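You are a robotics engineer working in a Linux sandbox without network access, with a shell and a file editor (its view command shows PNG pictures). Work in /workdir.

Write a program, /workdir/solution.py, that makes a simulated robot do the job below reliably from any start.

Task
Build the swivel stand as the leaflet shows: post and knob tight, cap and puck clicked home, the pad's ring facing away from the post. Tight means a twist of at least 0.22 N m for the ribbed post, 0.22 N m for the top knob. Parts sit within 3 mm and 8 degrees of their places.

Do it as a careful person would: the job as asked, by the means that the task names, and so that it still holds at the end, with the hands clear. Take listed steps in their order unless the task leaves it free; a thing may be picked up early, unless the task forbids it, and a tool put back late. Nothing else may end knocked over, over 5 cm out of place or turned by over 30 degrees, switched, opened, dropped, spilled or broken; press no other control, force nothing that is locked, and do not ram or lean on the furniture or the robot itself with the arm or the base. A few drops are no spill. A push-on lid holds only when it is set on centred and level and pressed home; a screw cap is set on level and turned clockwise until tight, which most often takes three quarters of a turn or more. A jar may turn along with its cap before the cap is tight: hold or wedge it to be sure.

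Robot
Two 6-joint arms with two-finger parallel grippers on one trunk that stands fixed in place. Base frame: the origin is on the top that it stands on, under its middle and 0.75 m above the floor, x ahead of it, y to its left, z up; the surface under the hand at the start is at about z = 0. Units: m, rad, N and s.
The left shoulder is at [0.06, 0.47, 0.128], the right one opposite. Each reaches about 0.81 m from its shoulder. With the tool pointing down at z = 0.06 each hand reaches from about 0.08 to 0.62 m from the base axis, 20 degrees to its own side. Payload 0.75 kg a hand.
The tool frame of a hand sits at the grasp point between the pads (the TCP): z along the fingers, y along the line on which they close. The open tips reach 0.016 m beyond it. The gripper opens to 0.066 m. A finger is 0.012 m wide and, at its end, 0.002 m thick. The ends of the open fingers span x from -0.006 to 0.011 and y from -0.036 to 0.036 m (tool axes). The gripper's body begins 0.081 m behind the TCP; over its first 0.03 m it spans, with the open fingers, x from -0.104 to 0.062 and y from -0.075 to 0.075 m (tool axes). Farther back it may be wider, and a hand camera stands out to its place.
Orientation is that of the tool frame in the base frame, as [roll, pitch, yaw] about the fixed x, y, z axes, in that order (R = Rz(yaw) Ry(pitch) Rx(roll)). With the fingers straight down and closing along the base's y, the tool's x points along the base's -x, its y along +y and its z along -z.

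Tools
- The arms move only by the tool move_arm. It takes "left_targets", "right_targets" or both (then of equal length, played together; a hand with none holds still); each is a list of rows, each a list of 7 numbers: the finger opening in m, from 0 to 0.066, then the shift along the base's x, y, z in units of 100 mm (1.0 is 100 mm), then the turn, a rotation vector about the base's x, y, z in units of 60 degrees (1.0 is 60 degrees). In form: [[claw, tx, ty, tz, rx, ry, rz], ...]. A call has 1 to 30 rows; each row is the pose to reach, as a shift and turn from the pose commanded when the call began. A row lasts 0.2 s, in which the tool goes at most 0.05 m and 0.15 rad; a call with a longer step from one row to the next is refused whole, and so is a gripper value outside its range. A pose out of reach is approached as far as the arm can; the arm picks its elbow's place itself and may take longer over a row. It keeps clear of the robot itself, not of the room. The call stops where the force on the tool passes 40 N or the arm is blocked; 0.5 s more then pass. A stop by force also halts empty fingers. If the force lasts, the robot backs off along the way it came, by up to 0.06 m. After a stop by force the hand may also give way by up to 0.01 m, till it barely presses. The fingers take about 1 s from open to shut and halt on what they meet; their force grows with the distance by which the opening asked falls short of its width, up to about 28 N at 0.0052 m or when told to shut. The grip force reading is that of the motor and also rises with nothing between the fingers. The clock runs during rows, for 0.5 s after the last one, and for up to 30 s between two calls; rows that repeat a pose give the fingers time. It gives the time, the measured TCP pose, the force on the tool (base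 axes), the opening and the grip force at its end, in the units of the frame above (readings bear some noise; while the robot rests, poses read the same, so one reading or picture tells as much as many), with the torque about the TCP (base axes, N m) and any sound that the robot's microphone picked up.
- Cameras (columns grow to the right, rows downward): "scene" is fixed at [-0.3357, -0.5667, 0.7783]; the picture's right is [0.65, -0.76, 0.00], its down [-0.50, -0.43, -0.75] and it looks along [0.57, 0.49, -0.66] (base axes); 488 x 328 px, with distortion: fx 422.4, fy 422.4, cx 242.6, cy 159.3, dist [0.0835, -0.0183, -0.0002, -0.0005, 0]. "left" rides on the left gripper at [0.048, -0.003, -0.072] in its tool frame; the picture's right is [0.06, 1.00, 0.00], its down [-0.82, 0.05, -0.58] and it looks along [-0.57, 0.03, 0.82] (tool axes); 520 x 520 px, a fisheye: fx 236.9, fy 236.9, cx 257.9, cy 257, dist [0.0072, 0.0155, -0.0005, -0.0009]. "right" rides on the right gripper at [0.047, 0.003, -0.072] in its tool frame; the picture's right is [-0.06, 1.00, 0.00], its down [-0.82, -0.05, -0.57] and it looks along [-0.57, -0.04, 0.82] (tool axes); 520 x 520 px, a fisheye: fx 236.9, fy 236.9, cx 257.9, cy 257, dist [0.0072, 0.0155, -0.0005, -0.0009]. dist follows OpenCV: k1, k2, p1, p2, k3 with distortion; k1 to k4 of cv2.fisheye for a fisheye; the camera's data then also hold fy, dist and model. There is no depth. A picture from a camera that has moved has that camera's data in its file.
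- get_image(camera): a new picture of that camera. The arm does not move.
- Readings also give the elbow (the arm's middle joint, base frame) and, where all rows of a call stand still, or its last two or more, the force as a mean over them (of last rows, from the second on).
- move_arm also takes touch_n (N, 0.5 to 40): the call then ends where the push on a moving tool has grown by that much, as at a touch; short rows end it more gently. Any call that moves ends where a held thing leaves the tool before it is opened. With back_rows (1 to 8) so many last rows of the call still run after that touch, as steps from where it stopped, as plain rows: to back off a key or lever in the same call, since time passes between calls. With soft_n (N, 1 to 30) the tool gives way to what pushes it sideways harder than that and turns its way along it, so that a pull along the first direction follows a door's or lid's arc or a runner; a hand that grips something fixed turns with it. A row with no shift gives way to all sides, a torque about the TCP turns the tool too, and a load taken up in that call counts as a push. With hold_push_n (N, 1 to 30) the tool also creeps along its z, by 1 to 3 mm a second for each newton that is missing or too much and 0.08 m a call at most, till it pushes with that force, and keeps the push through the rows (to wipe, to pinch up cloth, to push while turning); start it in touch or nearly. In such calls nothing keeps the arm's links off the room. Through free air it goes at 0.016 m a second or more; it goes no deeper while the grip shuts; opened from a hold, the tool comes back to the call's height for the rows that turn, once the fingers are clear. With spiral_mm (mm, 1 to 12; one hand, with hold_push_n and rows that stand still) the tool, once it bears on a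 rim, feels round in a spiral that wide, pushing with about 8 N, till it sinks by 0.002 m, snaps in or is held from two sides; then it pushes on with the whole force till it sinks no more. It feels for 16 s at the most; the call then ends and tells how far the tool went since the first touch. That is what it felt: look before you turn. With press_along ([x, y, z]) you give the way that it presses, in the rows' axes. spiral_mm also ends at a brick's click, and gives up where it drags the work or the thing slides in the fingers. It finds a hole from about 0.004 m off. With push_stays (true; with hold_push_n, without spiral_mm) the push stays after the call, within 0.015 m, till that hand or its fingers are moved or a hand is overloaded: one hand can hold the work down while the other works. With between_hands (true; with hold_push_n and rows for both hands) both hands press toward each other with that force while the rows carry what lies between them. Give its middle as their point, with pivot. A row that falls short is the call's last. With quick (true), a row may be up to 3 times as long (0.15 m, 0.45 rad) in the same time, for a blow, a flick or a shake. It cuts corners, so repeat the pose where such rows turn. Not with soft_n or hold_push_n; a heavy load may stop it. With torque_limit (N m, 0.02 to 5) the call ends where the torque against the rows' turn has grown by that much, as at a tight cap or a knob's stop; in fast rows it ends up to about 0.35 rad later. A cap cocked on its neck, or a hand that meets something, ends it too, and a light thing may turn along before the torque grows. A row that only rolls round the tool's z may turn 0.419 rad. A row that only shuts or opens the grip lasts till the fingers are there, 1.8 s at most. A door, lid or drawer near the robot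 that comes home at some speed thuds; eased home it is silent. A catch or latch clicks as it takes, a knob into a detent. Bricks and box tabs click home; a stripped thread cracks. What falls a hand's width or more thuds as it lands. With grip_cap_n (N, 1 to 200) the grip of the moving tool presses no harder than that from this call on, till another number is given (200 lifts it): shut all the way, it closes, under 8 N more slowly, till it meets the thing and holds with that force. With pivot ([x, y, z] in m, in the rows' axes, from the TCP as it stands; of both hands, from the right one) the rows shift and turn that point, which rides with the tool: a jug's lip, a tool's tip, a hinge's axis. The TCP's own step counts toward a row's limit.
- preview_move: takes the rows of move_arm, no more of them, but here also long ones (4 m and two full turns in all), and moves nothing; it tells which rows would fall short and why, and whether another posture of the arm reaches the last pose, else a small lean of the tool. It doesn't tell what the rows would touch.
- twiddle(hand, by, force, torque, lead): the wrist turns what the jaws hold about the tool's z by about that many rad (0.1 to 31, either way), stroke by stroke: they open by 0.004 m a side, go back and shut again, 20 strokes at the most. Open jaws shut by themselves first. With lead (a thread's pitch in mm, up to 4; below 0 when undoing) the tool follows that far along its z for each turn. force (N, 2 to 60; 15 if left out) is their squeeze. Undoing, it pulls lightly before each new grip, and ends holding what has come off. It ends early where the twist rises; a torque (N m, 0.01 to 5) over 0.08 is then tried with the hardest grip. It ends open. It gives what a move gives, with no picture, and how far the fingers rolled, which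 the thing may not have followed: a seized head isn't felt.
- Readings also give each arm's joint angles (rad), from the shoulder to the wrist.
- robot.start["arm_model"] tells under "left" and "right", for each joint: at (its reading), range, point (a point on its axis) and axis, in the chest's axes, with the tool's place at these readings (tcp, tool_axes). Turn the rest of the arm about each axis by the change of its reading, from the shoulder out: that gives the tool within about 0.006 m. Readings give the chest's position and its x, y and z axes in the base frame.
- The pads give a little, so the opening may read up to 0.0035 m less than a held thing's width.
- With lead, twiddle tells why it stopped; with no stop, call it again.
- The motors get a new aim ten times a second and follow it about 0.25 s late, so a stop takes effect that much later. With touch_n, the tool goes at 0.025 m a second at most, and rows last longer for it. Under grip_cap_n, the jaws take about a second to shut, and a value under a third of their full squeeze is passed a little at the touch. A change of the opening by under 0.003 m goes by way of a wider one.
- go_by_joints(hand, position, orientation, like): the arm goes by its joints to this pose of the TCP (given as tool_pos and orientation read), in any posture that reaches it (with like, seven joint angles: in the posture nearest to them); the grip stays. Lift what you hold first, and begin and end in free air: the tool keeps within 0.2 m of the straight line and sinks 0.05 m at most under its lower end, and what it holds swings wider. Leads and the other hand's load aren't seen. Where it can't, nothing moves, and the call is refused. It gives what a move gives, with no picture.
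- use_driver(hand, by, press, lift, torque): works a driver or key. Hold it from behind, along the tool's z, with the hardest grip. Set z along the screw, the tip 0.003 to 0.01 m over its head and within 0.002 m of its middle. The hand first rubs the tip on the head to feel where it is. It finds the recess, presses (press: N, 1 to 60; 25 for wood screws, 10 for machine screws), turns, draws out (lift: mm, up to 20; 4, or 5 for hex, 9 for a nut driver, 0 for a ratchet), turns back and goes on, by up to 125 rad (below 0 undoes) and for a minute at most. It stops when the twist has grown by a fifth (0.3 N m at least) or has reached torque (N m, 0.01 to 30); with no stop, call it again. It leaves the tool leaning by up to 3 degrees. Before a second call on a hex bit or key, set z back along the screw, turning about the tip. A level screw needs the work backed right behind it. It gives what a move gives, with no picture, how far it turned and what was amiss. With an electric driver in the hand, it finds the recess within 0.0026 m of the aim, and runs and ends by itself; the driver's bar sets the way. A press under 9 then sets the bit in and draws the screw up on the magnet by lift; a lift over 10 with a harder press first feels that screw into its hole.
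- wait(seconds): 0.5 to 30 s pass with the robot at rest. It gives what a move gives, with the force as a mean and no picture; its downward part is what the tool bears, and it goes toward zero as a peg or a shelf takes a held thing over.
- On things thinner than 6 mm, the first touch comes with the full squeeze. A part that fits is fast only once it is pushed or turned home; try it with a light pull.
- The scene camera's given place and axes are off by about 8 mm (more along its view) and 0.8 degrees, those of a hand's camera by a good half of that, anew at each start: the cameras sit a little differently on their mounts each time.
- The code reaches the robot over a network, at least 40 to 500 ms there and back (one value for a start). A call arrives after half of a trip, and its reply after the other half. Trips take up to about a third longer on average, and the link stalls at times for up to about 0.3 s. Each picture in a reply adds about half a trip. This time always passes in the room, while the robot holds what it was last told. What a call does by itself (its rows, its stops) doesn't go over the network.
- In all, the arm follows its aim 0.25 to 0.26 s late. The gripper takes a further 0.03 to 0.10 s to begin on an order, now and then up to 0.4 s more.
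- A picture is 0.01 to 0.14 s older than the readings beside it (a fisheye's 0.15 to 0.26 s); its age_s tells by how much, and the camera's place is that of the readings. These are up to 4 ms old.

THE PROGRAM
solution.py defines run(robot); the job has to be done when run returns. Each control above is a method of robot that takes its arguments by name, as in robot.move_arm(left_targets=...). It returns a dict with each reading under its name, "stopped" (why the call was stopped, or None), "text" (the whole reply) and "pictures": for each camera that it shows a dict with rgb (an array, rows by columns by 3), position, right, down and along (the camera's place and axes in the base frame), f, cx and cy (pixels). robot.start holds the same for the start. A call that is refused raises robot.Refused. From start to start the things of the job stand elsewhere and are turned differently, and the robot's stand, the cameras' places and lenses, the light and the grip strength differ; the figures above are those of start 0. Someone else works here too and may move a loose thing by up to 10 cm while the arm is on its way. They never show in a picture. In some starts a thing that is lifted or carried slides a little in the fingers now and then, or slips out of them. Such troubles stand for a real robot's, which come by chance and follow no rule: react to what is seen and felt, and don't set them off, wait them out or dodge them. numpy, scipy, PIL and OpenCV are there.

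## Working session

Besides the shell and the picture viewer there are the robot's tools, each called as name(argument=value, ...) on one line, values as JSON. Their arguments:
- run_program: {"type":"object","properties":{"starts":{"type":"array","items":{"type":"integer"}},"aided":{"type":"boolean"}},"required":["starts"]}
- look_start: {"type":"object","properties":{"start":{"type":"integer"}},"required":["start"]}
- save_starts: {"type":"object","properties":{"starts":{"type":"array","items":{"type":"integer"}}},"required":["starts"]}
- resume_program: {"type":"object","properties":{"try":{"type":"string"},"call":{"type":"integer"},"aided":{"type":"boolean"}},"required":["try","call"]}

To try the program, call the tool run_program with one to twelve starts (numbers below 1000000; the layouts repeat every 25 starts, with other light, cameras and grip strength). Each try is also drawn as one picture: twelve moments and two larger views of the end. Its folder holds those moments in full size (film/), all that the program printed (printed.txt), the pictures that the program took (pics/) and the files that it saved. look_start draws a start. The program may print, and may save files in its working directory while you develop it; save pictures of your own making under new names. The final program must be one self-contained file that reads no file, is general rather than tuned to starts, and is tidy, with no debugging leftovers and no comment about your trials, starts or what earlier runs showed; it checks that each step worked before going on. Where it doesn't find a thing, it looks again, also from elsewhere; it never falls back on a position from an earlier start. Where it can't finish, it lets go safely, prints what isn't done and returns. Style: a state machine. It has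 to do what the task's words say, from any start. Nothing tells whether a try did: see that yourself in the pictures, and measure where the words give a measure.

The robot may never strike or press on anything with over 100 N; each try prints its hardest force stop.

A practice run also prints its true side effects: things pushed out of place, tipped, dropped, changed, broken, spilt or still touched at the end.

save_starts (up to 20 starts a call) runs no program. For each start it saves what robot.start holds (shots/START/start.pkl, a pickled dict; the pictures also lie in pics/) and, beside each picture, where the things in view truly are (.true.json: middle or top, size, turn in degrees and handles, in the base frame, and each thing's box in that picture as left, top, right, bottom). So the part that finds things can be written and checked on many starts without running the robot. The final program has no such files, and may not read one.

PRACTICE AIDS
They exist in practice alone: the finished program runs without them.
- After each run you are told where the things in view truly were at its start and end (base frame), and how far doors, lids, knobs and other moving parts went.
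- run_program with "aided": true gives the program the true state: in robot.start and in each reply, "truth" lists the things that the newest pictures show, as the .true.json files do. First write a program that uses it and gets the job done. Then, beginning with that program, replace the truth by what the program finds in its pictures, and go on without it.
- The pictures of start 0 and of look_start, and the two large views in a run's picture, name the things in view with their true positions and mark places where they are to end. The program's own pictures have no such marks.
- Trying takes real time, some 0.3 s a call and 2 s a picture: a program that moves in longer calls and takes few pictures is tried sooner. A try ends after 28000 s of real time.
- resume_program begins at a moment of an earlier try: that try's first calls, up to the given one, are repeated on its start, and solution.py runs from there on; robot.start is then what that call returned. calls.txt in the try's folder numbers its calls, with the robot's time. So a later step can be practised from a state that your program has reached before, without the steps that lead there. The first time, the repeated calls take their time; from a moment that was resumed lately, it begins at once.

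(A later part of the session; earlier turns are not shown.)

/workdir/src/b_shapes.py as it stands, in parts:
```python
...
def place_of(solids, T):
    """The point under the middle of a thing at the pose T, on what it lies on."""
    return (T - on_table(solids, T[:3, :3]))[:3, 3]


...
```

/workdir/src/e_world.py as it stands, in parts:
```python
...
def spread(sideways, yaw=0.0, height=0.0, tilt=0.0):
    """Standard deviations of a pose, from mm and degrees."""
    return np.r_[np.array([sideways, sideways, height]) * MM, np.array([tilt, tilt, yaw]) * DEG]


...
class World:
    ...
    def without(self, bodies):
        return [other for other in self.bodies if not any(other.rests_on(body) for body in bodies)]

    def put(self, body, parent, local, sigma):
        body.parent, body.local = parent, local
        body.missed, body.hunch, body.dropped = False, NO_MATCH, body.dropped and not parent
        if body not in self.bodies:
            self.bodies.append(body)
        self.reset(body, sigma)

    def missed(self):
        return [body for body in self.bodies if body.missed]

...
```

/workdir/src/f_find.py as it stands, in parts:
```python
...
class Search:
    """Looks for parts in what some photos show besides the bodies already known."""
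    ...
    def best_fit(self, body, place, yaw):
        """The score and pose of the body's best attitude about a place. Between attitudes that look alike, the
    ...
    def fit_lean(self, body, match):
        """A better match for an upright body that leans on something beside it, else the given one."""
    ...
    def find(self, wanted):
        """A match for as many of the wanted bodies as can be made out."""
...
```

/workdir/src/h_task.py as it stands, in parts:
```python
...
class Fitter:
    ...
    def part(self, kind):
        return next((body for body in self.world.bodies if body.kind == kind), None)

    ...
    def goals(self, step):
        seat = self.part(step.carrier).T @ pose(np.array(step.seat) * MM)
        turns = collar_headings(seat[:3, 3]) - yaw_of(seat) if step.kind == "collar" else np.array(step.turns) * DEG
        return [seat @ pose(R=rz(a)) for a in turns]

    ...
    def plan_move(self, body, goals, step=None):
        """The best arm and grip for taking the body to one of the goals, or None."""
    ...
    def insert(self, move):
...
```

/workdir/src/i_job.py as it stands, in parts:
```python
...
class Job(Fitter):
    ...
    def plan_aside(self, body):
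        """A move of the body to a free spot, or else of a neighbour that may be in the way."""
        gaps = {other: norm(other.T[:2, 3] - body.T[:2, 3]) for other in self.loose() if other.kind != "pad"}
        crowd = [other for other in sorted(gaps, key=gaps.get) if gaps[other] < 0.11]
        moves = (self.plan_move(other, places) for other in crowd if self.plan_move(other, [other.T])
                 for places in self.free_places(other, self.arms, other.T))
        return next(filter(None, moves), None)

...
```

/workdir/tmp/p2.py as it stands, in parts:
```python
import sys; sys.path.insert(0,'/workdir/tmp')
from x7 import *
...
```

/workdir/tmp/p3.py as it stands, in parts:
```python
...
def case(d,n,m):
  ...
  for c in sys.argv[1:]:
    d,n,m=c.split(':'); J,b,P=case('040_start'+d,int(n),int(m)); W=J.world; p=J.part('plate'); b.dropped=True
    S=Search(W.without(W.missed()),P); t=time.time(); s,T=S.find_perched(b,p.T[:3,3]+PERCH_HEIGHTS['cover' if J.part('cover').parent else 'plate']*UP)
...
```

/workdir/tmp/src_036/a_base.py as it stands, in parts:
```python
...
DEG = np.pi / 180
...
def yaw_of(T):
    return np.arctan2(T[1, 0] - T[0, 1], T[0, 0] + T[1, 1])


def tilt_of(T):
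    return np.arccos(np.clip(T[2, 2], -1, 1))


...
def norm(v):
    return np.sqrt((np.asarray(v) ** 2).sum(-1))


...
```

```bash
cd /workdir && cat src/h_task.py
```

```text
# ---------------------------------------------------------------- handling parts

PARK = (0.33, 0.47, 0.24, 0)
VIEWS = ((0.20, 0.10, 0.21, -80), (0.31, 0.04, 0.2, -50), (0.42, 0.13, 0.21, 0, 8), (0.45, 0.28, 0.21, -60),
         (0.47, 0.42, 0.21, 10, 8), (0.30, 0.42, 0.21, 60), (0.33, 0.22, 0.22, 0), (0.19, 0.19, 0.2, -50, -8))
HOVER, CRUISE, DAB, SHALLOW = 15 * MM, 0.1, 4 * MM, 5 * MM
TIGHT, LONGEST_THREAD = 0.33, 50
PLAY = {"collar": spread(0.4, 2.5, 0.5, 0.7), "cradle": spread(0.4, 0, 0.5, 1.2),
        "link": spread(0.4, 2, 0.5, 1.5), "socket": spread(0.4, 2, 0.5, 1.5)}
HAND_SOLIDS = [box((98, 80), 0, -160, -76, DARK, at=(-32, 0)), box((30, 45), 0, -76, -20, DARK),
               box((50, 50), 0, -250, -160, DARK)]
ROLLING_HAND = [disc(136, -160, -76, DARK)]


@dataclass
class Move:
    """A part, the arm that takes it with the tool's pose on it, where it lay and where it may end."""
    body: Body
    arm: Arm
    grip: Grip
    tool: np.ndarray
    origin: np.ndarray
    goals: list
    step: Step = None
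    seat: np.ndarray = None
    eyes: tuple = ()
    tries: int = 0
    sounds_before: int = 0
    slipped: bool = False

    def held_well(self):
        """Whether the part still lies in the fingers as it should for being fitted."""
        error = twist_between(inverse(self.tool), self.body.local)
        if self.step.fixing == "screws":
            return norm(error[3:5]) < 3.5 * DEG and norm(error[:2]) < 3 * MM
        leeway = min(2.5 + 0.4 * self.step.setbacks, 3.7) * MM
        fingers_too_low = self.step.entries[0] * MM < SHALLOW and error[2] < -leeway
        return norm(error[3:5]) < 13 * DEG and not fingers_too_low


def collar_headings(place):
    """The collar's turns at which the right arm reaches the parts that go onto it."""
    away = place - SHOULDER["right"]
    return np.arctan2(away[1], away[0]) - np.array([90, 75]) * DEG


def top_of(body):
    return apply(body.T, body.corners)[:, 2].max()


class Fitter:
    """What the two hands can do with the parts."""

    def __init__(self, robot):
        self.steps, self.sounds, self.clues = leaflet_steps(), [], []
        self.arms = [Arm(robot, hand, self.sounds) for hand in HANDS]
        self.world = World(self.arms)

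    def part(self, kind):
        return next((body for body in self.world.bodies if body.kind == kind), None)

    def held(self, arm):
        return next((body for body in self.world.bodies if body.parent is arm), None)

    def others(self, body):
        return self.world.without([body])

    def mate(self, arm):
        return self.arms[arm is self.arms[0]]

    def grips(self, body):
        if has_toppled(body.T):
            return [toppled_grip(body)]
        carried = [other.kind for other in self.world.group(body) if other is not body]
        return next(([grip] for kind, grip in STAND_GRIPS.items() if kind in carried), GRIPS[body.kind])

    def locate(self, bodies, photos, least, per_metre=0.0):
        """Seek the bodies in the photos. A match counts less the farther it lies from the last known place;
        one that falls short is kept as a hunch."""
        world, known = self.world, self.world.without(self.world.missed())
        for k, (score, T) in Search(known, photos).find([world.lumped(body) for body in bodies]).items():
            body, score = bodies[k], score - per_metre * norm((T - bodies[k].T)[:2, 3])
            if score > least:
                world.put(body, None, T, spread(4, 4))
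            elif score > score_of(body.hunch):
                body.hunch = score, T

    def photograph(self, arm):
        photo, mate = arm.photograph(), self.mate(arm)
        for points in [HAND_BODY] + [finger_points(FINGER_BODY, mate.width, side) for side in (1, -1)]:
            photo.blank_out(apply(mate.T, points))
        return photo

    def look(self, *arms, **hints):
        """Take a photo with each arm, and seek in them whatever is missed; gives each body's agreement."""
        world, photos = self.world, [self.photograph(arm) for arm in arms]
        seen = world.absorb(photos, **hints)
        missed = world.missed()
        self.clues = self.clues[-2:] + photos if missed else []
        if missed:
            self.locate(missed, self.clues, 0.65, 0.25)
        return seen if missed == world.missed() else world.absorb(photos, **hints)

    def jog_stand(self):
        """Allow for what a touch may have done to the stand."""
        self.world.loosen(self.part("plate"), spread(0.5, 0.5))
        for step in self.steps:
            if step.done:
                play = PLAY.get(step.kind, spread(0.4, 0, 0.5, 0.4))
                self.world.rattle(step.body, step.nearest_seat(step.body.local), play)

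    def stow_pad(self, pad):
        """Take the pad to be in its holder; that is looked at before it is gripped."""
        holder = self.part("holder")
        self.world.put(pad, holder, PAD_IN_HOLDER.nearest_seat(inverse(holder.T) @ pad.T), spread(1, 1, 0.3, 1.5))

    def has_clicked(self, move):
        return self.sounds[move.sounds_before:][-1:] == ["snap"]

    def route(self, arm, goal, opening):
        load, points, floor = self.held(arm), hand_points(max(arm.width, opening or 0)), CRUISE
        if load:
            points = np.vstack([points, apply(load.local, surface_points(self.world.lumped(load).solids))])
            floor = max([top_of(self.world.lumped(body)) + PASSING for body in self.world.missed()], default=0)
        return find_route(arm, goal, points, self.others(load) + [Body("hand", HAND_SOLIDS, self.mate(arm).T)], floor)

    def travel(self, arm, goal, opening=None):
        if not arm.anchored:
            arm.anchor()
        path = self.route(arm, goal, opening)
        if path is None:
            raise Setback(f"the {arm.hand} arm finds no free way")
        arm.opening, arm.hover = arm.opening if opening is None else opening, 0.0
        arm.follow(path, pace=0.6 if self.held(arm) else 1.0)
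        arm.hover = goal[2, 3]

    def watch(self, arm, place, across, hands):
        """Take the arm's camera to where it sees the place from the side; tells whether it got there."""
        view = viewpoint(arm, place, across, hands, self.others(self.held(self.mate(arm))))
        if view is None or not self.route(arm, view, OPEN):
            return False
        self.travel(arm, view, OPEN)
        note("   watch", (apply(view, arm.mount[:3, 3]) - place) * 1e3, arm.q)  # DEV
        return True

    def side_photos(self, arm, body, across=(0, 0, 0)):
        """A photo of the body from the side, or none if the arm can't get there."""
        if not self.watch(arm, body.T[:3, 3], across, [Body("hand", HAND_SOLIDS, self.mate(arm).T)]):
            return []
        self.look(arm)
        photo = self.photograph(arm)
        self.park(arm)
        return [photo]

    def withdraw(self, arm):
        """Rise straight to the height at which the hand arrived."""
        arm.go(shifted(arm.T, max(arm.hover - arm.T[2, 3], HOVER) * UP), pace=0.5)

    def get_clear(self, arm):
        """After a setback: note a lost part, open the fingers unless they hold one, and rise."""
        load = self.held(arm)
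        arm.press(0)
        if load and arm.width < 0.75 * arm.load_width:
            (self.stow_pad if load.kind == "pad" else self.world.lose)(load)
        if not arm.opening and not self.held(arm):
            arm.open_to(arm.width + 12 * MM)
        if arm.T[2, 3] < (arm.hover or 0.19) - 8 * MM:
            self.withdraw(arm)

    def park(self, arm):
        home = hand_pose(arm.hand, *PARK)
        if norm(arm.T[:3, 3] - home[:3, 3]) > 0.04:
            self.travel(arm, home)

    def goals(self, step):
        seat = self.part(step.carrier).T @ pose(np.array(step.seat) * MM)
        turns = collar_headings(seat[:3, 3]) - yaw_of(seat) if step.kind == "collar" else np.array(step.turns) * DEG
        return [seat @ pose(R=rz(a)) for a in turns]

    def rise(self, step):
        """How far above its seat a part arrives: clear of its carrier, and of the knob beside it."""
        carrier, knob = self.part(step.carrier), self.part("knob")
        tops = [top_of(body) for body in (carrier, knob) if body is carrier or body.parent and body is not step.body]
        return max(max(tops) - apply(carrier.T, np.array(step.seat) * MM)[2], step.entries[0] * MM) + HOVER

    def stand_goals(self, site):
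        plate, collar = self.part("plate"), self.part("collar")
        if not collar.rests_on(plate):
            return upright_at([site])
        return [pose(site, rz(a + yaw_of(plate.T) - yaw_of(collar.T))) for a in collar_headings(site)]

    def plan_move(self, body, goals, step=None):
        """The best arm and grip for taking the body to one of the goals, or None."""
        screw, rise = bool(step) and step.fixing == "screws", self.rise(step) if step else HOVER
        obstacles, best, least = self.others(body), None, np.inf
        carried = [other for other in self.world.group(body) if other.kind not in (body.kind, "post", "knob")]
        for lean, grip, arm in itertools.product((0,) if screw else LEANS, self.grips(body), self.arms):
            if abs(lean) > grip.most_lean or step and not grip.fits or least < 0.06 * abs(lean) + 0.3:
                continue
            wide, narrow, known = hand_points(grip.opening), hand_points((grip.width + 8) * MM), {}
            for heading in grip.headings:
                tool = grip.tool(heading, lean, screw)
                cost = pose_cost(arm, body.T @ tool, 0.04, wide, obstacles + carried) + 0.06 * abs(lean)
                for goal in goals if cost < least else ():
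                    key = ((goal @ tool).round(3) + 0.0).tobytes()
                    if key not in known:
                        known[key] = pose_cost(arm, shifted(goal @ tool, 3 * MM * UP), rise, narrow, obstacles)
                    if cost + known[key] < least:
                        best, least = Move(body, arm, grip, tool, body.T, goals, step), cost + known[key]
        return best

    def grasp(self, move):
        arm, body, grip, tool = move.arm, move.body, move.grip, move.tool
        self.park(self.mate(arm))
        rise = top_of(self.world.lumped(body)) - apply(body.T, np.array(grip.tips) * MM)[2] + HOVER
        if body.parent:
            rise = max(rise, top_of(body.parent) - body.T[2, 3] + HOVER)
        self.travel(arm, shifted(body.T @ tool, rise * UP), grip.opening)
        self.world.loosen(body, spread(2, 2))
        seen = self.look(arm)[body] > SEEN
        if not seen and not body.parent:
            self.world.lose(body)
        moved = twist_between(move.origin, body.T)
        if not seen or norm(moved[:3]) > 0.012 or norm(moved[3:]) > 25 * DEG:
            raise Setback(f"the {body.kind} is not where it was")
        arm.settle(shifted(body.T @ tool, rise * UP), PINCH, 5 * MM, 10 * MM)
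        arm.approach(body.T @ tool, PINCH, 8 * MM)
        arm.line_up(body.T @ tool, PINCH, 1.2 * MM)
        arm.swing_to(PINCH, apply(body.T @ tool, PINCH)[2])
        arm.open_to(0)
        note("pick", body.kind, arm.hand, "lean", 180 - tilt_of(arm.T) / DEG, "width", arm.width, "off", twist_between(inverse(tool), inverse(arm.T) @ body.T) * 1e3)  # DEV
        if abs(arm.width - grip.width * MM) > 4.5 * MM:
            raise Setback(f"the fingers missed the {body.kind}")

    def lift(self, move):
        arm, body = move.arm, move.body
        local, wanted, tips = inverse(arm.T) @ body.T, inverse(move.tool), np.array(move.grip.tips) * MM
        between_pads = shifted(wanted, (apply(local, tips) - apply(wanted, tips)) * [1, 0, 1])
        self.world.put(body, arm, between_pads, spread(1, 2, 0.7, 1.5))
        arm.load_width = arm.width
        self.withdraw(arm)
        seen = self.look(arm)
        note("   in hand", seen.get(body), twist_between(wanted, body.local) * 1e3)  # DEV
        if seen[body] < 0.25:
            raise Setback(f"the {body.kind} is not seen in the fingers")

    def best_goal(self, arm, body, goals, rise):
        points, obstacles = hand_points(arm.width + 8 * MM), self.others(body)
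        tools = [shifted(goal @ inverse(body.local), 5 * MM * UP) for goal in goals]
        costs = [pose_cost(arm, tool, rise - 5 * MM, points, obstacles, 0) for tool in tools]
        if not np.isfinite(min(costs)):
            raise Setback(f"the {body.kind} can't be brought to its place as it is held")
        return goals[np.argmin(costs)]

    def release(self, arm, body, parent, local):
        arm.open_to(arm.width + 12 * MM)
        self.world.put(body, parent, local, spread(0.7, 2, 1, 1) if parent else spread(2, 3))
        arm.hover = arm.T[2, 3] + top_of(self.world.lumped(body)) + HOVER - apply(arm.T, FINGER_BODY)[:, 2].min()
        self.jog_stand()
        self.withdraw(arm)

    def set_down(self, arm, body, goals):
        goal = self.best_goal(arm, body, goals, HOVER)
        self.travel(arm, shifted(goal @ inverse(body.local), 0.02 * UP))
        self.world.loosen(body, 2 * SLIP)
        self.look(arm)
        arm.go(shifted(goal @ inverse(body.local), -2.5 * MM * UP), pace=0.25, free=False)
        arm.press(0)
        self.release(arm, body, None, shifted(goal, (body.T - goal)[:3, 3] * [1, 1, 0]))
        if is_tilted(goal):
            self.world.lose(body)  # It goes on to tip or roll.
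        self.look(arm)

    def tool_at(self, move, height):
        """The tool's pose when the held part is that far above its seat."""
        return shifted(self.part(move.step.carrier).T @ move.seat @ inverse(move.body.local), height * UP)

    def offset(self, move):
        return (move.body.T - self.part(move.step.carrier).T @ move.seat)[:3, 3]

    def bring(self, move):
        """Take the part above its seat, and the other hand to where it can watch from the side."""
        arm, step, mate = move.arm, move.step, self.mate(move.arm)
        rise = self.rise(step)
        goal = self.best_goal(arm, move.body, self.goals(step), rise)
        move.seat = inverse(self.part(step.carrier).T) @ goal
        hands = [Body("hand", HAND_SOLIDS, self.tool_at(move, height)) for height in (0, rise)]
        if step.fixing == "screws":
            hands.append(Body("hand", ROLLING_HAND, hands[0].T))
        if clearance(apply(mate.T, HAND_BODY), hands) < 0.025:
            self.park(mate)
        self.travel(arm, self.tool_at(move, rise))
        move.eyes, place = (arm,), goal[:3, 3] + step.entries[-1] * MM * UP
        # A hand's own camera tells least along the tool's x; past the pad it sees nothing of the seat.
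        for across in (3 * hands[0].T[:3, :2] if step.kind == "pad" else hands[0].T[:3, :1]).T:
            slip = 2.5 if len(move.eyes) == 1 else 0
            if self.watch(mate, place, across, hands):
                move.eyes = (arm, mate)
            self.observe(move, slip, doubted=move.body)

    def observe(self, move, slip, doubted=None):
        """Look at the held part and its carrier, and make sure that it can still go on."""
        body, carrier, plate = move.body, self.part(move.step.carrier), self.part("plate")
        self.jog_stand()
        self.world.loosen(body, slip * SLIP)
        seen = self.look(*move.eyes, doubted=doubted)
        note("      look", seen[body], seen[carrier], self.offset(move) * 1e3, truth_offset(body, carrier))  # DEV
        if carrier.rests_on(plate) and seen[plate] < 0.52:  # Up to half of its edges may find a match by chance.
            self.world.lose(plate)
            raise Setback("the stand is not where it was")
        if seen[carrier] < 0.2 or norm(self.offset(move)[:2]) > 0.015:
            raise Setback(f"the {carrier.kind} is not where it was")
        if seen[body] < 0.2 or not move.held_well():
            raise Setback(f"the {body.kind} has shifted in the fingers")
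        self.best_goal(move.arm, body, [carrier.T @ move.seat], self.offset(move)[2] + HOVER)

    @staticmethod
    def coax(arm):
        """Push and wriggle, so that a bevel that rests on a rim slides in."""
        arm.press(11)
        for twist in (0.1, -0.2, 0.1):
            arm.roll_to(arm.roll + twist)
        arm.press(4)

    def find_entry(self, move, entry, within):
        """Dab the part down, round about where its way in should be, until it sinks below that height."""
        arm, body = move.arm, move.body
        arm.approach(self.tool_at(move, entry), body.local[:3, 3], min(7 * MM, self.offset(move)[2] - entry))
        arm.line_up(self.tool_at(move, entry), body.local[:3, 3], 3 * within)
        self.observe(move, 0.5)
        for attempt in range(10):
            foot, aside = body.local[:3, 3], 0.45 * MM * np.sqrt(max(0, attempt - 1)) * rz(2.4 * attempt)[:, 0]
            aim = shifted(self.tool_at(move, entry), aside)
            arm.line_up(aim, foot, within)
            arm.swing_down(foot, apply(aim, foot)[2] + 1.5 * MM)
            before = self.offset(move)  # DEV
            arm.swing_on(foot, apply(aim, foot)[2] - DAB)
            note("   peck", before * 1e3, self.offset(move) * 1e3, "entry", entry * 1e3, "F", arm.reply[arm.hand + "_force"])  # DEV
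            if entry < SHALLOW and self.offset(move)[2] > entry - DAB / 2 and norm(self.offset(move)[:2]) < 1.5 * MM:
                self.coax(arm)
                note("   coax", self.offset(move) * 1e3)  # DEV
            self.observe(move, 0.7, doubted=body if attempt else None)
            if self.offset(move)[2] < entry - DAB / 2 or self.has_clicked(move):
                return
        raise Setback(f"the {move.step.name} does not go on")

    def insert(self, move):
        arm, body, step = move.arm, move.body, move.step
        arm.settle(self.tool_at(move, self.offset(move)[2]), body.local[:3, 3], 4 * MM, 10 * MM)
        for entry in step.entries:
            self.find_entry(move, entry * MM, (0.4 if entry == step.entries[-1] or step.frail else 1.2) * MM)
        if step.frail:
            arm.swing_on(body.local[:3, 3], body.T[2, 3] - self.offset(move)[2] + 2.5 * MM)
            self.observe(move, 1)
        elif step.entries[-1] * MM > SHALLOW:
            arm.go(self.tool_at(move, -3 * MM), pace=0.2, free=False)
        note("   down", self.offset(move) * 1e3, "F", arm.reply[arm.hand + "_force"])  # DEV
        if step.fixing == "rests" and self.offset(move)[2] > max(6, step.entries[-1] / 2) * MM:
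            raise Setback(f"the {step.name} sticks on its way down")

    def free_rolls(self, arm, body):
        """The least and the most that the wrist can roll to where it is."""
        def is_free(roll):
            return clearance(apply(arm.T @ pose(R=rz(roll - arm.roll)), HAND_BODY), self.others(body)) > 0.01

        ends = []
        for way in (-1, 1):
            angle = arm.roll
            while way * angle < 2.6 and is_free(angle + way * 0.1):
                angle += way * 0.1
            ends.append(angle)
        return ends

    def stroke(self, arm, last, running):
        """Roll clockwise under a light push; gives the twist beyond the running ones if it grew to tight, else None.
        For the last twist a harder push keeps the stand from turning along."""
        arm.press(9)
        while arm.roll < last - 0.01:
            free, torque = np.median(running), arm.roll_to(min(arm.roll + 0.375, last))
            note("      roll", arm.roll, torque, arm.T[:3, 3] * 1e3, arm.reply[arm.hand + "_force"], true_of("plate", 0)[2], true_of("collar", 0)[2])  # DEV
            running.append(min(torque, 0.15))
            if torque > free + 0.15:
                arm.press(21)
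                torques = [torque]
                while len(torques) < 12 and arm.roll < last + 0.2 and torques[-1] > free + 0.1:
                    torques.append(arm.roll_to(arm.roll + 0.05))
                    twist = np.mean(torques[-3:]) - free
                    if len(torques) > 3 and twist > TIGHT:
                        note("      twist", torques, true_of("plate", 0)[2], arm.reply[arm.hand + "_force"])  # DEV
                        return twist
                note("      twist", torques, true_of("plate", 0)[2], arm.reply[arm.hand + "_force"])  # DEV
        return None

    def screw(self, move):
        """Turn the part down its thread, stroke by stroke, until it is tight."""
        arm, body, carrier = move.arm, move.body, self.part(move.step.carrier)
        world, plate, running = self.world, self.part("plate"), [0.1]
        first, last = self.free_rolls(arm, body)
        above = arm.T[2, 3] - body.T[2, 3]
        for _ in range(int(LONGEST_THREAD / max(last - first, 1)) + 2):
            height = arm.T[2, 3] - above - (carrier.T @ move.seat)[2, 3]
            world.put(body, carrier, shifted(move.seat, height * UP), spread(0.3, 0, 1))
            before, twist = arm.T, self.stroke(arm, last, running)
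            arm.press(0)
            moved = (arm.T - before)[:3, 3]
            plate.local, body.local = shifted(plate.local, moved * [1, 1, 0]), shifted(body.local, moved * UP)
            world.loosen(plate, spread(2, 3))
            note("   stroke", height * 1e3, moved * 1e3, true_of(body.kind, 0))  # DEV
            if twist:
                print(f"The {body.kind} is tight, with a twist of {twist:.2f} N m.")
                return
            arm.open_to(arm.width + 12 * MM)
            arm.roll_to(first)
            if not self.look(*move.eyes)[plate] > SEEN:
                raise Setback("the stand has moved")
            upright = rz(yaw_of(arm.T[:3, :3] @ DOWN)) @ DOWN
            arm.settle(pose(body.T[:3, 3] + above * UP, upright), np.zeros(3), 0.8 * MM, 1.5 * MM)
            arm.open_to(0)
        raise Setback(f"the {body.kind} does not come tight")
```

```bash
cd /workdir && export OPENBLAS_NUM_THREADS=1 && cat > tmp/p4.py <<'E'
import sys; sys.path.insert(0,'/workdir/tmp')
from p3 import *
for c in sys.argv[1:]:
    d,n,m=c.split(':'); J,b,P=case('040_start'+d,int(n),int(m)); W=J.world; p=J.part('plate'); b.dropped=True
    K=W.without(W.missed()); M=[]
    for k in range(len(P)):
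        F=Search(K,P[max(0,k-2):k+1]).find([b])
        if F:
            s=F[0][0]-0.25*norm((F[0][1]-b.T)[:2,3]); M.append((s,F[0][1],k)); print('W',k,round(s,2),(place_of(b.solids,F[0][1])-p.T[:3,3])*1e3,round(tilt_of(F[0][1])/DEG))
    if M:
        s,T,k=next((m for m in M if m[0]>0.65),max(M,key=score_of))
        S=Search(K,P[max(0,k-2):k+3] if s>0.65 else P)
        s,T=S.fit_lean(b,S.best_fit(b,place_of(b.solids,T),yaw_of(T))); print('R',c,b.kind,len(P),k,round(s,2),(place_of(b.solids,T)-p.T[:3,3])*1e3,round(tilt_of(T)/DEG)); W.put(b,None,T,spread(1)); print('R grip',bool(J.plan_move(b,J.goals(J.step),J.step)),bool(J.plan_aside(b)))
E
(python tmp/p4.py 1001:562:600 1000:388:404 1000:95:103 > tmp/d1.txt 2>&1 & python tmp/p4.py 1002:640:688 1006:564:611 > tmp/d2.txt 2>&1; wait); grep -hv "search" tmp/d1.txt tmp/d2.txt
```

```text
W 1 0.65 [ 81.83 -43.67   0.  ] 0
W 2 0.69 [ 81.88 -43.38   0.  ] 0
W 3 0.56 [ 80.12 -43.01   0.  ] 0
W 4 0.52 [ 79.76 -42.92   0.  ] 0
W 6 0.51 [ 78.52 -42.85   0.  ] 0
W 7 0.55 [ 79.73 -42.87   0.  ] 0
W 8 0.65 [ 81.13 -42.97   0.  ] 0
W 9 0.59 [ 80.51 -42.83   0.  ] 0
W 10 0.55 [ 79.94 -42.72   0.  ] 0
W 12 0.49 [ 78.96 -42.64   0.  ] 0
W 13 0.53 [ 79.15 -42.62   0.  ] 0
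W 14 0.63 [ 81.31 -43.08   0.  ] 0
W 15 0.58 [ 80.17 -42.81   0.  ] 0
W 16 0.56 [ 79.91 -42.78   0.  ] 0
W 17 0.43 [111.53 -30.5    0.  ] 0
[]       lean 0.345 0.846 23.589 True
[]       lean 0.345 0.857 23.645 True
[]       lean 0.345 0.854 23.635 True
[]       lean 0.345 0.49 19.28 True
[]       lean 0.345 0.411 8.761 True
[]       lean 0.345 0.362 3.672 True
[]       lean 0.345 0.389 5.955 False
[]       lean 0.345 0.405 7.666 False
R 1001:562:600 collar 18 1 0.86 [ 81.   -44.18  -0.18] 24
R grip True True
W 1 0.28 [ 506.29 -554.85   -0.  ] 90
W 2 0.5 [57.32 43.96 -0.  ] 0
W 3 0.63 [57.18 43.67 -0.  ] 0
W 4 0.68 [57.31 43.41 -0.  ] 0
W 5 0.64 [57.02 42.76 -0.  ] 0
W 6 0.49 [59.94 40.65 -0.  ] 0
W 7 0.52 [53.88 51.96 -0.  ] 90
W 8 0.53 [52.1  55.63 -0.  ] 90
[]       lean 0.456 0.732 22.148 True
[]       lean 0.456 0.753 22.495 True
[]       lean 0.456 0.746 22.642 True
[]       lean 0.456 0.733 22.635 True
[]       lean 0.456 0.729 22.462 True
[]       lean 0.456 0.729 22.496 True
[]       lean 0.456 0.727 22.14 True
[]       lean 0.456 0.762 22.293 True
R 1000:388:404 slug 9 4 0.76 [54.26 43.95 -0.24] 22
R grip True True
W 0 0.72 [-0.13 71.67  0.  ] 0
W 1 0.72 [-0.13 71.67  0.  ] 0
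W 2 0.49 [ 0.   71.66 -0.  ] 0
[]       lean 0.573 0.847 22.648 True
[]       lean 0.573 0.78 22.442 True
[]       lean 0.573 0.844 22.583 True
[]       lean 0.573 0.83 22.59 True
[]       lean 0.573 0.844 22.188 True
[]       lean 0.573 0.814 22.497 True
[]       lean 0.573 0.828 22.569 True
[]       lean 0.573 0.83 22.529 True
R 1000:95:103 slug 6 0 0.85 [-0.1  69.77 -0.17] 23
R grip True True
W 9 0.75 [-11.35 -80.6    0.  ] 88
R 1002:640:688 knob 23 9 0.77 [-11.35 -80.68   0.  ] 88
R grip False False
```

```bash
cd /workdir && cat tmp/sol_perch.py; cat src/g_plan.py; grep -n "def has_toppled" -A8 src/*.py; grep -n "def is_tilted" -A4 src/*.py
```

```text
import sys; sys.path.insert(0,'/workdir')
import dev,collections
from dev import *
T0=time.time(); plain=dev.note; ST=int(re.search(r'start(\d+)',os.getcwd()+'start0')[1]); rng=np.random.default_rng(ST); LIMIT=40
PLAN=[dict(slug=4,trim=2),dict(trim=1,glide=2,post=0,collar=1),dict(glide=1,knob=3),dict(post=3)][ST%4]
class Enough(Exception): pass
def counted(*a):
    plain(*a)
    if time.time()-T0>LIMIT*60: raise Enough
dev.note=counted
DONE=collections.Counter()
class Perch(Job):
    def bring(s,m):
        k,arm=m.body.kind,m.arm
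        if all(DONE[x]>=n for x,n in PLAN.items()): raise Enough
        if DONE[k]<PLAN.get(k,0) and not DONE[m.step.name+'*']>=(1 if k in('slug','glide') else 9):
            DONE[k]+=1; DONE[m.step.name+'*']+=1; rise=s.rise(m.step); goal=s.best_goal(arm,m.body,s.goals(m.step),rise)
            s.park(s.mate(arm)); P=s.part('plate').T[:3,3]; way=unit((m.body.T[:3,3]-P)*[1,1,0]); r=rng.uniform(32,52)*MM
            s.travel(arm,shifted(goal@inverse(m.body.local),(rise+.01)*UP+(P+r*way-goal[:3,3])*[1,1,0]))
            arm.open_to(arm.width+9*MM); arm.load_width=1
            raise Setback(f'EMULATED {k} at {r*way*1e3}')
        super().bring(m)
    def plan(s):
        if s.move and s.site is not None and not s.move.body.parent: note('   TRUE',s.move.body.kind,s.move.body.missed,s.move.body.T[:3,3]*1e3,true_of(s.move.body.kind,s.move.body.T[:3,3]),true_of('plate',0)[0])
        return super().plan()
Perch.__module__='dev'; dev.Perch=Perch
def run(robot):
    robot=Rec(robot); ROBOT[:]=[robot]; J=Perch(robot)
    try: J.work(J.survey)
    except Enough: print('enough')
    print('next',J.step and J.step.name,dict(DONE),'min',round((time.time()-T0)/60))


# ---------------------------------------------------------------- the leaflet's steps

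ANY_TURN = tuple(range(0, 360, 15))
LEANS = (0, 10, -10, 20, -20, 30, -30, 40, -40)


@dataclass(frozen=True)
class Grip:
    """How a part is held: the finger tips' place on it and its width there (mm), and the hand's headings.
    Some grips will only do for carrying it, not for fitting it. Axes tell which way is up on a toppled part."""
    tips: tuple
    width: float
    headings: tuple = ANY_TURN
    most_lean: float = 40
    fits: bool = True
    axes: np.ndarray = None

    @property
    def opening(self):
        return min(OPEN, (self.width + 20) * MM)

    def tool(self, heading, lean, screw=False):
        """The tool's pose in the part's frame; what is to be screwed is held on the wrist's axis."""
        rise = 5 * (np.cos(lean * DEG) + abs(np.sin(lean * DEG)))
        pinch = pose(rise * MM * UP, rz(heading * DEG) @ ry(-lean * DEG) @ DOWN)
        return pose(np.array(self.tips) * MM, self.axes) @ pinch @ pose((0 if screw else -3 * MM, 0, -11 * MM))


GRIPS = {
    "plate": [Grip((0, 0, 26), 21.5)], "slug": [Grip((0, 0, 6.5), 27)], "cover": [Grip((0, 0, 27), 40, most_lean=30)],
    "trim": [Grip((0, 0, 2), 41)], "post": [Grip((0, 0, 20), 38)], "glide": [Grip((0, 0, 2), 38)],
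    "knob": [Grip((0, 0, 4), 37.5)], "cradle": [Grip((0, 0, 16), 35.5)], "puck": [Grip((0, 0, 5.5), 27.5)],
    "cap": [Grip((0, 0, 2.5), 17.5)], "pad": [Grip((0, 0, 103), 7.5, (0, 180))],
    "socket": [Grip((0, 0, 22), 20, (0, 180)), Grip((0, 0, 22), 31.5, (90, 270))],
    "link": [Grip((0, 0, 4), 21, (0, 180))] + [Grip((x, 0, 4), 17, (0, 180), fits=False) for x in (-45, -72)],
    "collar": [Grip((0, 0, 6), 47, (5, 95, 185, 275)), Grip((*ROUND_PIN, 2), 21.5, (50, 230), fits=False),
               Grip((*SQUARE_PIN, 2), 21.5, (140, 320), fits=False)],
}
# The stand is carried by the topmost thing that is fixed to its plate, once the named part is on.
STAND_GRIPS = {"knob": Grip((0, 0, 127), 37.5), "post": Grip((0, 0, 123), 6.5), "cover": Grip((0, 0, 49), 6.5)}


def hinge_of(T):
    """The axis, of a part's own, about which it has tilted."""
    lean = cross(T[2, :3], UP)
    return unit(lean) if norm(lean) > 0.1 else np.array([0.0, 1.0, 0.0])


def toppled_grip(body):
    """A grip along the hinge, far enough from the end on which the part stands before or after it is tipped."""
    solid, up, hinge = body.solids[0], body.T[2, :3], hinge_of(body.T)
    middle, top = (solid.low + solid.high) / 2 / MM, body.corners[:, 2].max() / MM
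    pinch = min(middle, top - 9) if up[2] < -0.5 else max(middle, 9)
    return Grip(pinch * UP - 7 * up, 2 * norm(solid.half * hinge[:2]) / MM, (0, 180), fits=False,
                axes=np.c_[cross(hinge, up), hinge, up])


def tipped(solids, T, angle):
    """The pose T of a part on the table, tilted back about its hinge."""
    return shifted(on_table(solids, T[:3, :3] @ turn(-angle * hinge_of(T))), place_of(solids, T))


@dataclass(eq=False)
class Step:
    """A part goes onto its carrier from above. Sizes in mm: its seat there, and the heights above the seat
    at which it has to find its way onto a pin or into a hole. A frail carrier must not be pushed on. A lopsided
    part that slips out too early hangs on its pin and sags by some degrees."""
    name: str
    kind: str
    carrier: str
    seat: tuple
    entries: tuple
    turns: tuple = ANY_TURN
    fixing: str = "rests"
    frail: bool = False
    sag: float = 0
    body: Body = None
    done: bool = False
    moves: int = 0
    setbacks: int = 0
    silent_presses: int = 0

    def nearest_seat(self, local):
        """The right pose on the carrier that is nearest to the given one."""
        yaws = [yaw_of(local)] if self.turns == ANY_TURN else np.array(self.turns) * DEG
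        return pose(np.array(self.seat) * MM, rz(min(yaws, key=lambda yaw: abs(wrap(yaw - yaw_of(local))))))

    def sits(self, above=2.5):
        """Whether the part is square on its seat, or at most that many mm above it."""
        if not (self.body and self.body.parent and self.body.parent.kind == self.carrier):
            return False
        error = twist_between(self.nearest_seat(self.body.local), self.body.local)
        return norm(error[:2]) < 2.5 * MM and error[2] < above * MM and norm(error[3:]) < 7 * DEG


def leaflet_steps():
    return [Step(f"slug {k + 1}", "slug", "plate", (*at, 8), (4.5,)) for k, at in enumerate(POCKETS)] + [
        Step("cover", "cover", "plate", (0, 0, 5), (55, 24)),
        Step("trim ring", "trim", "plate", (0, 0, 39), (21, 6.5)),
        Step("post", "post", "plate", (0, 0, 47), (13,), fixing="screws"),
        Step("lower glide ring", "glide", "post", (0, 0, 40), (46, 32)),
        Step("collar", "collar", "post", (0, 0, 48), (38, 24), sag=22),
        Step("upper glide ring", "glide", "post", (0, 0, 66), (20, 6)),
        Step("knob", "knob", "post", (0, 0, 73.7), (12.5,), fixing="screws"),
        Step("cradle", "cradle", "collar", (*ROUND_PIN, 10), (13,)),
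        Step("link", "link", "collar", (*SQUARE_PIN, 10.3), (24, 15), turns=(0,), sag=-15),
        Step("puck", "puck", "cradle", (0, 0, 21.5), (4,), fixing="clicks"),
        Step("cap", "cap", "collar", (*SQUARE_PIN, 26.3), (8,), fixing="clicks"),
        Step("socket", "socket", "link", (*LINK_PIN, 16), (11,), turns=(0, 180), frail=True),
        Step("pad", "pad", "socket", (0, 0, 14), (22, 12), turns=(0,), frail=True)]


PAD_IN_HOLDER = Step("pad", "pad", "holder", (0, 0, 7), (21,), turns=(0, 180))


# ---------------------------------------------------------------- keeping clear of things

WALL_X, WALL_Y = 0.705, 0.612
PASSING, CLOSE = 14 * MM, 2.5 * MM


def lattice(low, high, step):
    """Points on the surface of a box, from mm."""
    axes = [np.linspace(a, b, int(np.ceil((b - a) / step)) + 1) for a, b in zip(low, high)]
    points = np.array(list(itertools.product(*axes)))
    return points[(np.isclose(points, low) | np.isclose(points, high)).any(1)] * MM


HAND_BODY = np.vstack([lattice((-45, -80, -125), (66, 80, -76), 23), lattice((30, -22, -76), (72, 22, -54), 22),
                       lattice((-107, -40, -100), (-45, 40, -78), 23), lattice((-130, -40, -160), (-45, 40, -108), 28),
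                       lattice((-50, -50, -250), (50, 50, -150), 50)])
FINGER_BODY = np.array([(x, y, 16 - back) for back in (0, 5, 11, 18, 26, 36, 48, 62, 78)
                        for x in np.linspace(-1.5 - 0.37 * back, 9 + 0.22 * back, 3)
                        for y in (0, min(2.5 + 0.47 * back, 40))]) * MM


@lru_cache
def hand_points(opening):
    return np.vstack([HAND_BODY] + [finger_points(FINGER_BODY, opening, side) for side in (1, -1)])


def surface_points(solids):
    return np.vstack([s.points(np.c_[rim, np.full(len(rim), level), np.zeros(len(rim))])[0]
                      for s in solids for rim in [s.rim(0.012)] for level in (0, 1)])


def clearance(points, bodies, far=0.05):
    """The least distance from the points to the bodies, the walls, the mast and the arms' feet."""
    least = min(far, WALL_X - points[:, 0].max(), WALL_Y - points[:, 1].max())
    low, high = points.min(0) - far, points.max(0) + far
    for body in bodies + FURNITURE:
        T = body.T
        box_corners = apply(T, body.corners)
        first, last = box_corners.min(0), box_corners.max(0)
        if (first < high).all() and (last > low).all():
            near = points[((points > first - far) & (points < last + far)).all(1)]
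            for solid in body.solids:
                least = solid.distance(apply(inverse(T @ solid.frame), near)).min(initial=least)
    return least


FURNITURE = [Body("mast", [disc(56, 0, 30, DARK), disc(32, 0, 1000, DARK)], pose())] + [
    Body("foot", [box((102, 102), 75, 0, 20, DARK), disc(72, 0, 170, DARK)], pose(SHOULDER[hand] * [1, 1, 0]))
    for hand in HANDS]


def posture_margin(arm, q):
    """Below zero where a joint is beyond its limit or the upper arm leans back too near the wall."""
    corner = SHOULDER[arm.hand] + rz(SIDE[arm.hand] * q[0])[:, 0] * 0.3 * np.sin(q[1])
    return min((q - JOINT_MIN).min(), (JOINT_MAX - q).min(), 10 * (WALL_Y - 0.065 - corner[1]))


def pose_cost(arm, T, rise, points, obstacles, reserve=1.0):
    """How awkward it is to come down from that far above onto the pose T; infinite where it can't be done
    with some reach and room in reserve."""
    postures = [arm.joints(shifted(T, height * UP)) for height in (0, rise)]
    margin = min(posture_margin(arm, q) for q in postures)
    if margin < 0.06 * min(reserve, 1):
        return np.inf
    swept = np.array([apply(T, points) + height * UP for height in np.arange(0, rise + 0.01, 0.015)])
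    is_tip = points[:, 2] > -3 * MM
    tips, rest = (clearance(np.vstack(swept[:, chosen]), obstacles, 0.02) for chosen in (is_tip, ~is_tip))
    if min(tips, rest) < CLOSE * reserve or swept[..., 2].min() < 0:
        return np.inf
    return (0.25 * abs(postures[0][5]) + abs(postures[0][3]) + 6 * max(0, 0.35 - margin)
            + 120 * max(0, 0.01 - tips) + 1e4 * (0.02 - rest) ** 2)


def viewpoint(arm, place, across, hands, bodies):
    """A pose from which the arm's camera sees the place well against the table, looking square to the vector
    across and clear of the other hand at each of its stations; None if there is none."""
    spots = place + np.array(list(itertools.product((-15, 15), (-15, 15), (-10, 25)))) * MM
    ahead, points, best, least = place - SHOULDER[arm.hand], hand_points(OPEN), None, np.inf
    for distance, swing, slope in itertools.product(np.arange(0.15, 0.34, 0.03), range(-75, 76, 15), (20, 35)):
        facing = rz(np.arctan2(ahead[1], ahead[0]) + swing * DEG)
        eye = place - distance * (facing @ ry(slope * DEG))[:, 0]
        cost = 20 * distance + 0.01 * (slope + abs(swing)) + (facing[:, 0] @ across) ** 2
        if cost < least:
            hidden = cast(bodies, eye, unit(spots - eye))[0] < norm(spots - eye) - 0.04
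            cost += 3 * hidden.mean() + 1.5 * (1 - on_free_table(ground(pose(eye), unit(spots - eye), 0)).mean())
        for lean, roll in itertools.product((10, 25, 40), range(-90, 91, 30)) if cost < least else ():
            T = pose(eye, facing @ ry(-lean * DEG) @ DOWN @ rz(roll * DEG)) @ pose(-arm.mount[:3, 3])
            sights = unit(apply(inverse(T @ arm.mount), np.vstack([spots, place * [1, 1, 0]])))
            shown = sample(arm.view, arm.lens.project(sights), cv2.INTER_NEAREST) * (sights[:, 2] > 0.5)
            total = cost + 6 * (1 - shown.mean()) + 3 * (1 - sights[:, 2].mean())
            promising = shown.mean() > 0.7 and total < least and arm.joints(T)[0] < 1.6
            if promising and clearance(apply(T, points), hands) > 0.035:
                total += 0.5 * pose_cost(arm, shifted(T, -0.02 * UP), 0.06, points, bodies, 8)
                if total < least:
                    best, least = T, total
    return best


def hand_pose(hand, x, y, z, heading, lean=0):
    """A pose of the left hand with the fingers down, or its mirror image for the right."""
    return pose((x, -SIDE[hand] * y, z), rz(-SIDE[hand] * heading * DEG) @ ry(-lean * DEG) @ DOWN)


def find_route(arm, goal, points, obstacles, floor):
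    """Joint angles along a way to the goal on which the points of the hand stay clear, or None. Ways that
    cross the table above the height floor are preferred."""
    start, dice = arm.T, np.random.default_rng(0)
    wanted = min([PASSING] + [clearance(apply(T, points), obstacles) - MM for T in (start, goal)])
    least_margin = min(0, posture_margin(arm, arm.q) - 0.002)

    def raised(T, height):
        return shifted(T, max(0, height - T[2, 3]) * UP)

    def detour():
        share, bearing, reach = dice.uniform(), dice.uniform(0, 1.5), dice.uniform(0.28, 0.48)
        x, y, _ = SHOULDER["left"] + reach * rz(-bearing)[:, 0]
        via = hand_pose(arm.hand, x, y, dice.uniform(0.08, 0.3), -bearing / DEG)
        roll = SIDE[arm.hand] * (share * arm.q[5] + (1 - share) * arm.joints(goal)[5])
        return [shifted(start, dice.choice([0, 0.04, 0.1]) * UP), via @ pose(R=rz(roll)),
                shifted(goal, dice.choice([0, 0.04, 0.1]) * UP), goal]

    def length(way):
        places = np.array([T[:3, 3] for T in [start] + way])
        legs, too_low = np.diff(places, axis=0), np.minimum(places[1:, 2], places[:-1, 2]) < floor + hang
        return norm(legs).sum() + 0.05 * len(way) + (too_low & (norm(legs[:, :2]) > 0.03)).any()

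    lowest = apply(start, points)[:, 2].min()
    hang = start[2, 3] - lowest
    ways = [[raised(start, z), raised(goal, z), goal] for z in np.arange(min(start[2, 3], goal[2, 3]), 0.32, 0.02)]
    for way in sorted(ways + [detour() for _ in range(250)], key=length):
        path = [arm.q]
        for T in way:
            path += arm.line(path[-1], T)
        if min(posture_margin(arm, q) for q in path) >= least_margin:
            swept = np.vstack([apply(arm.true_pose(q), points) for q in path])
            if swept[:, 2].min() > min(0.008, lowest - MM) and clearance(swept, obstacles, PASSING) >= wanted:
                return path[1:]
    return None
src/a_base.py:109:def has_toppled(T):
src/a_base.py-110-    return tilt_of(T) > 45 * DEG
src/a_base.py-111-
src/a_base.py-112-
src/a_base.py-113-def wrap(a, period=2 * np.pi):
src/a_base.py-114-    return (a + period / 2) % period - period / 2
src/a_base.py-115-
src/a_base.py-116-
src/a_base.py-117-def norm(v):
src/a_base.py:105:def is_tilted(T):
src/a_base.py-106-    return tilt_of(T) > 5 * DEG
src/a_base.py-107-
src/a_base.py-108-
src/a_base.py-109-def has_toppled(T):
```

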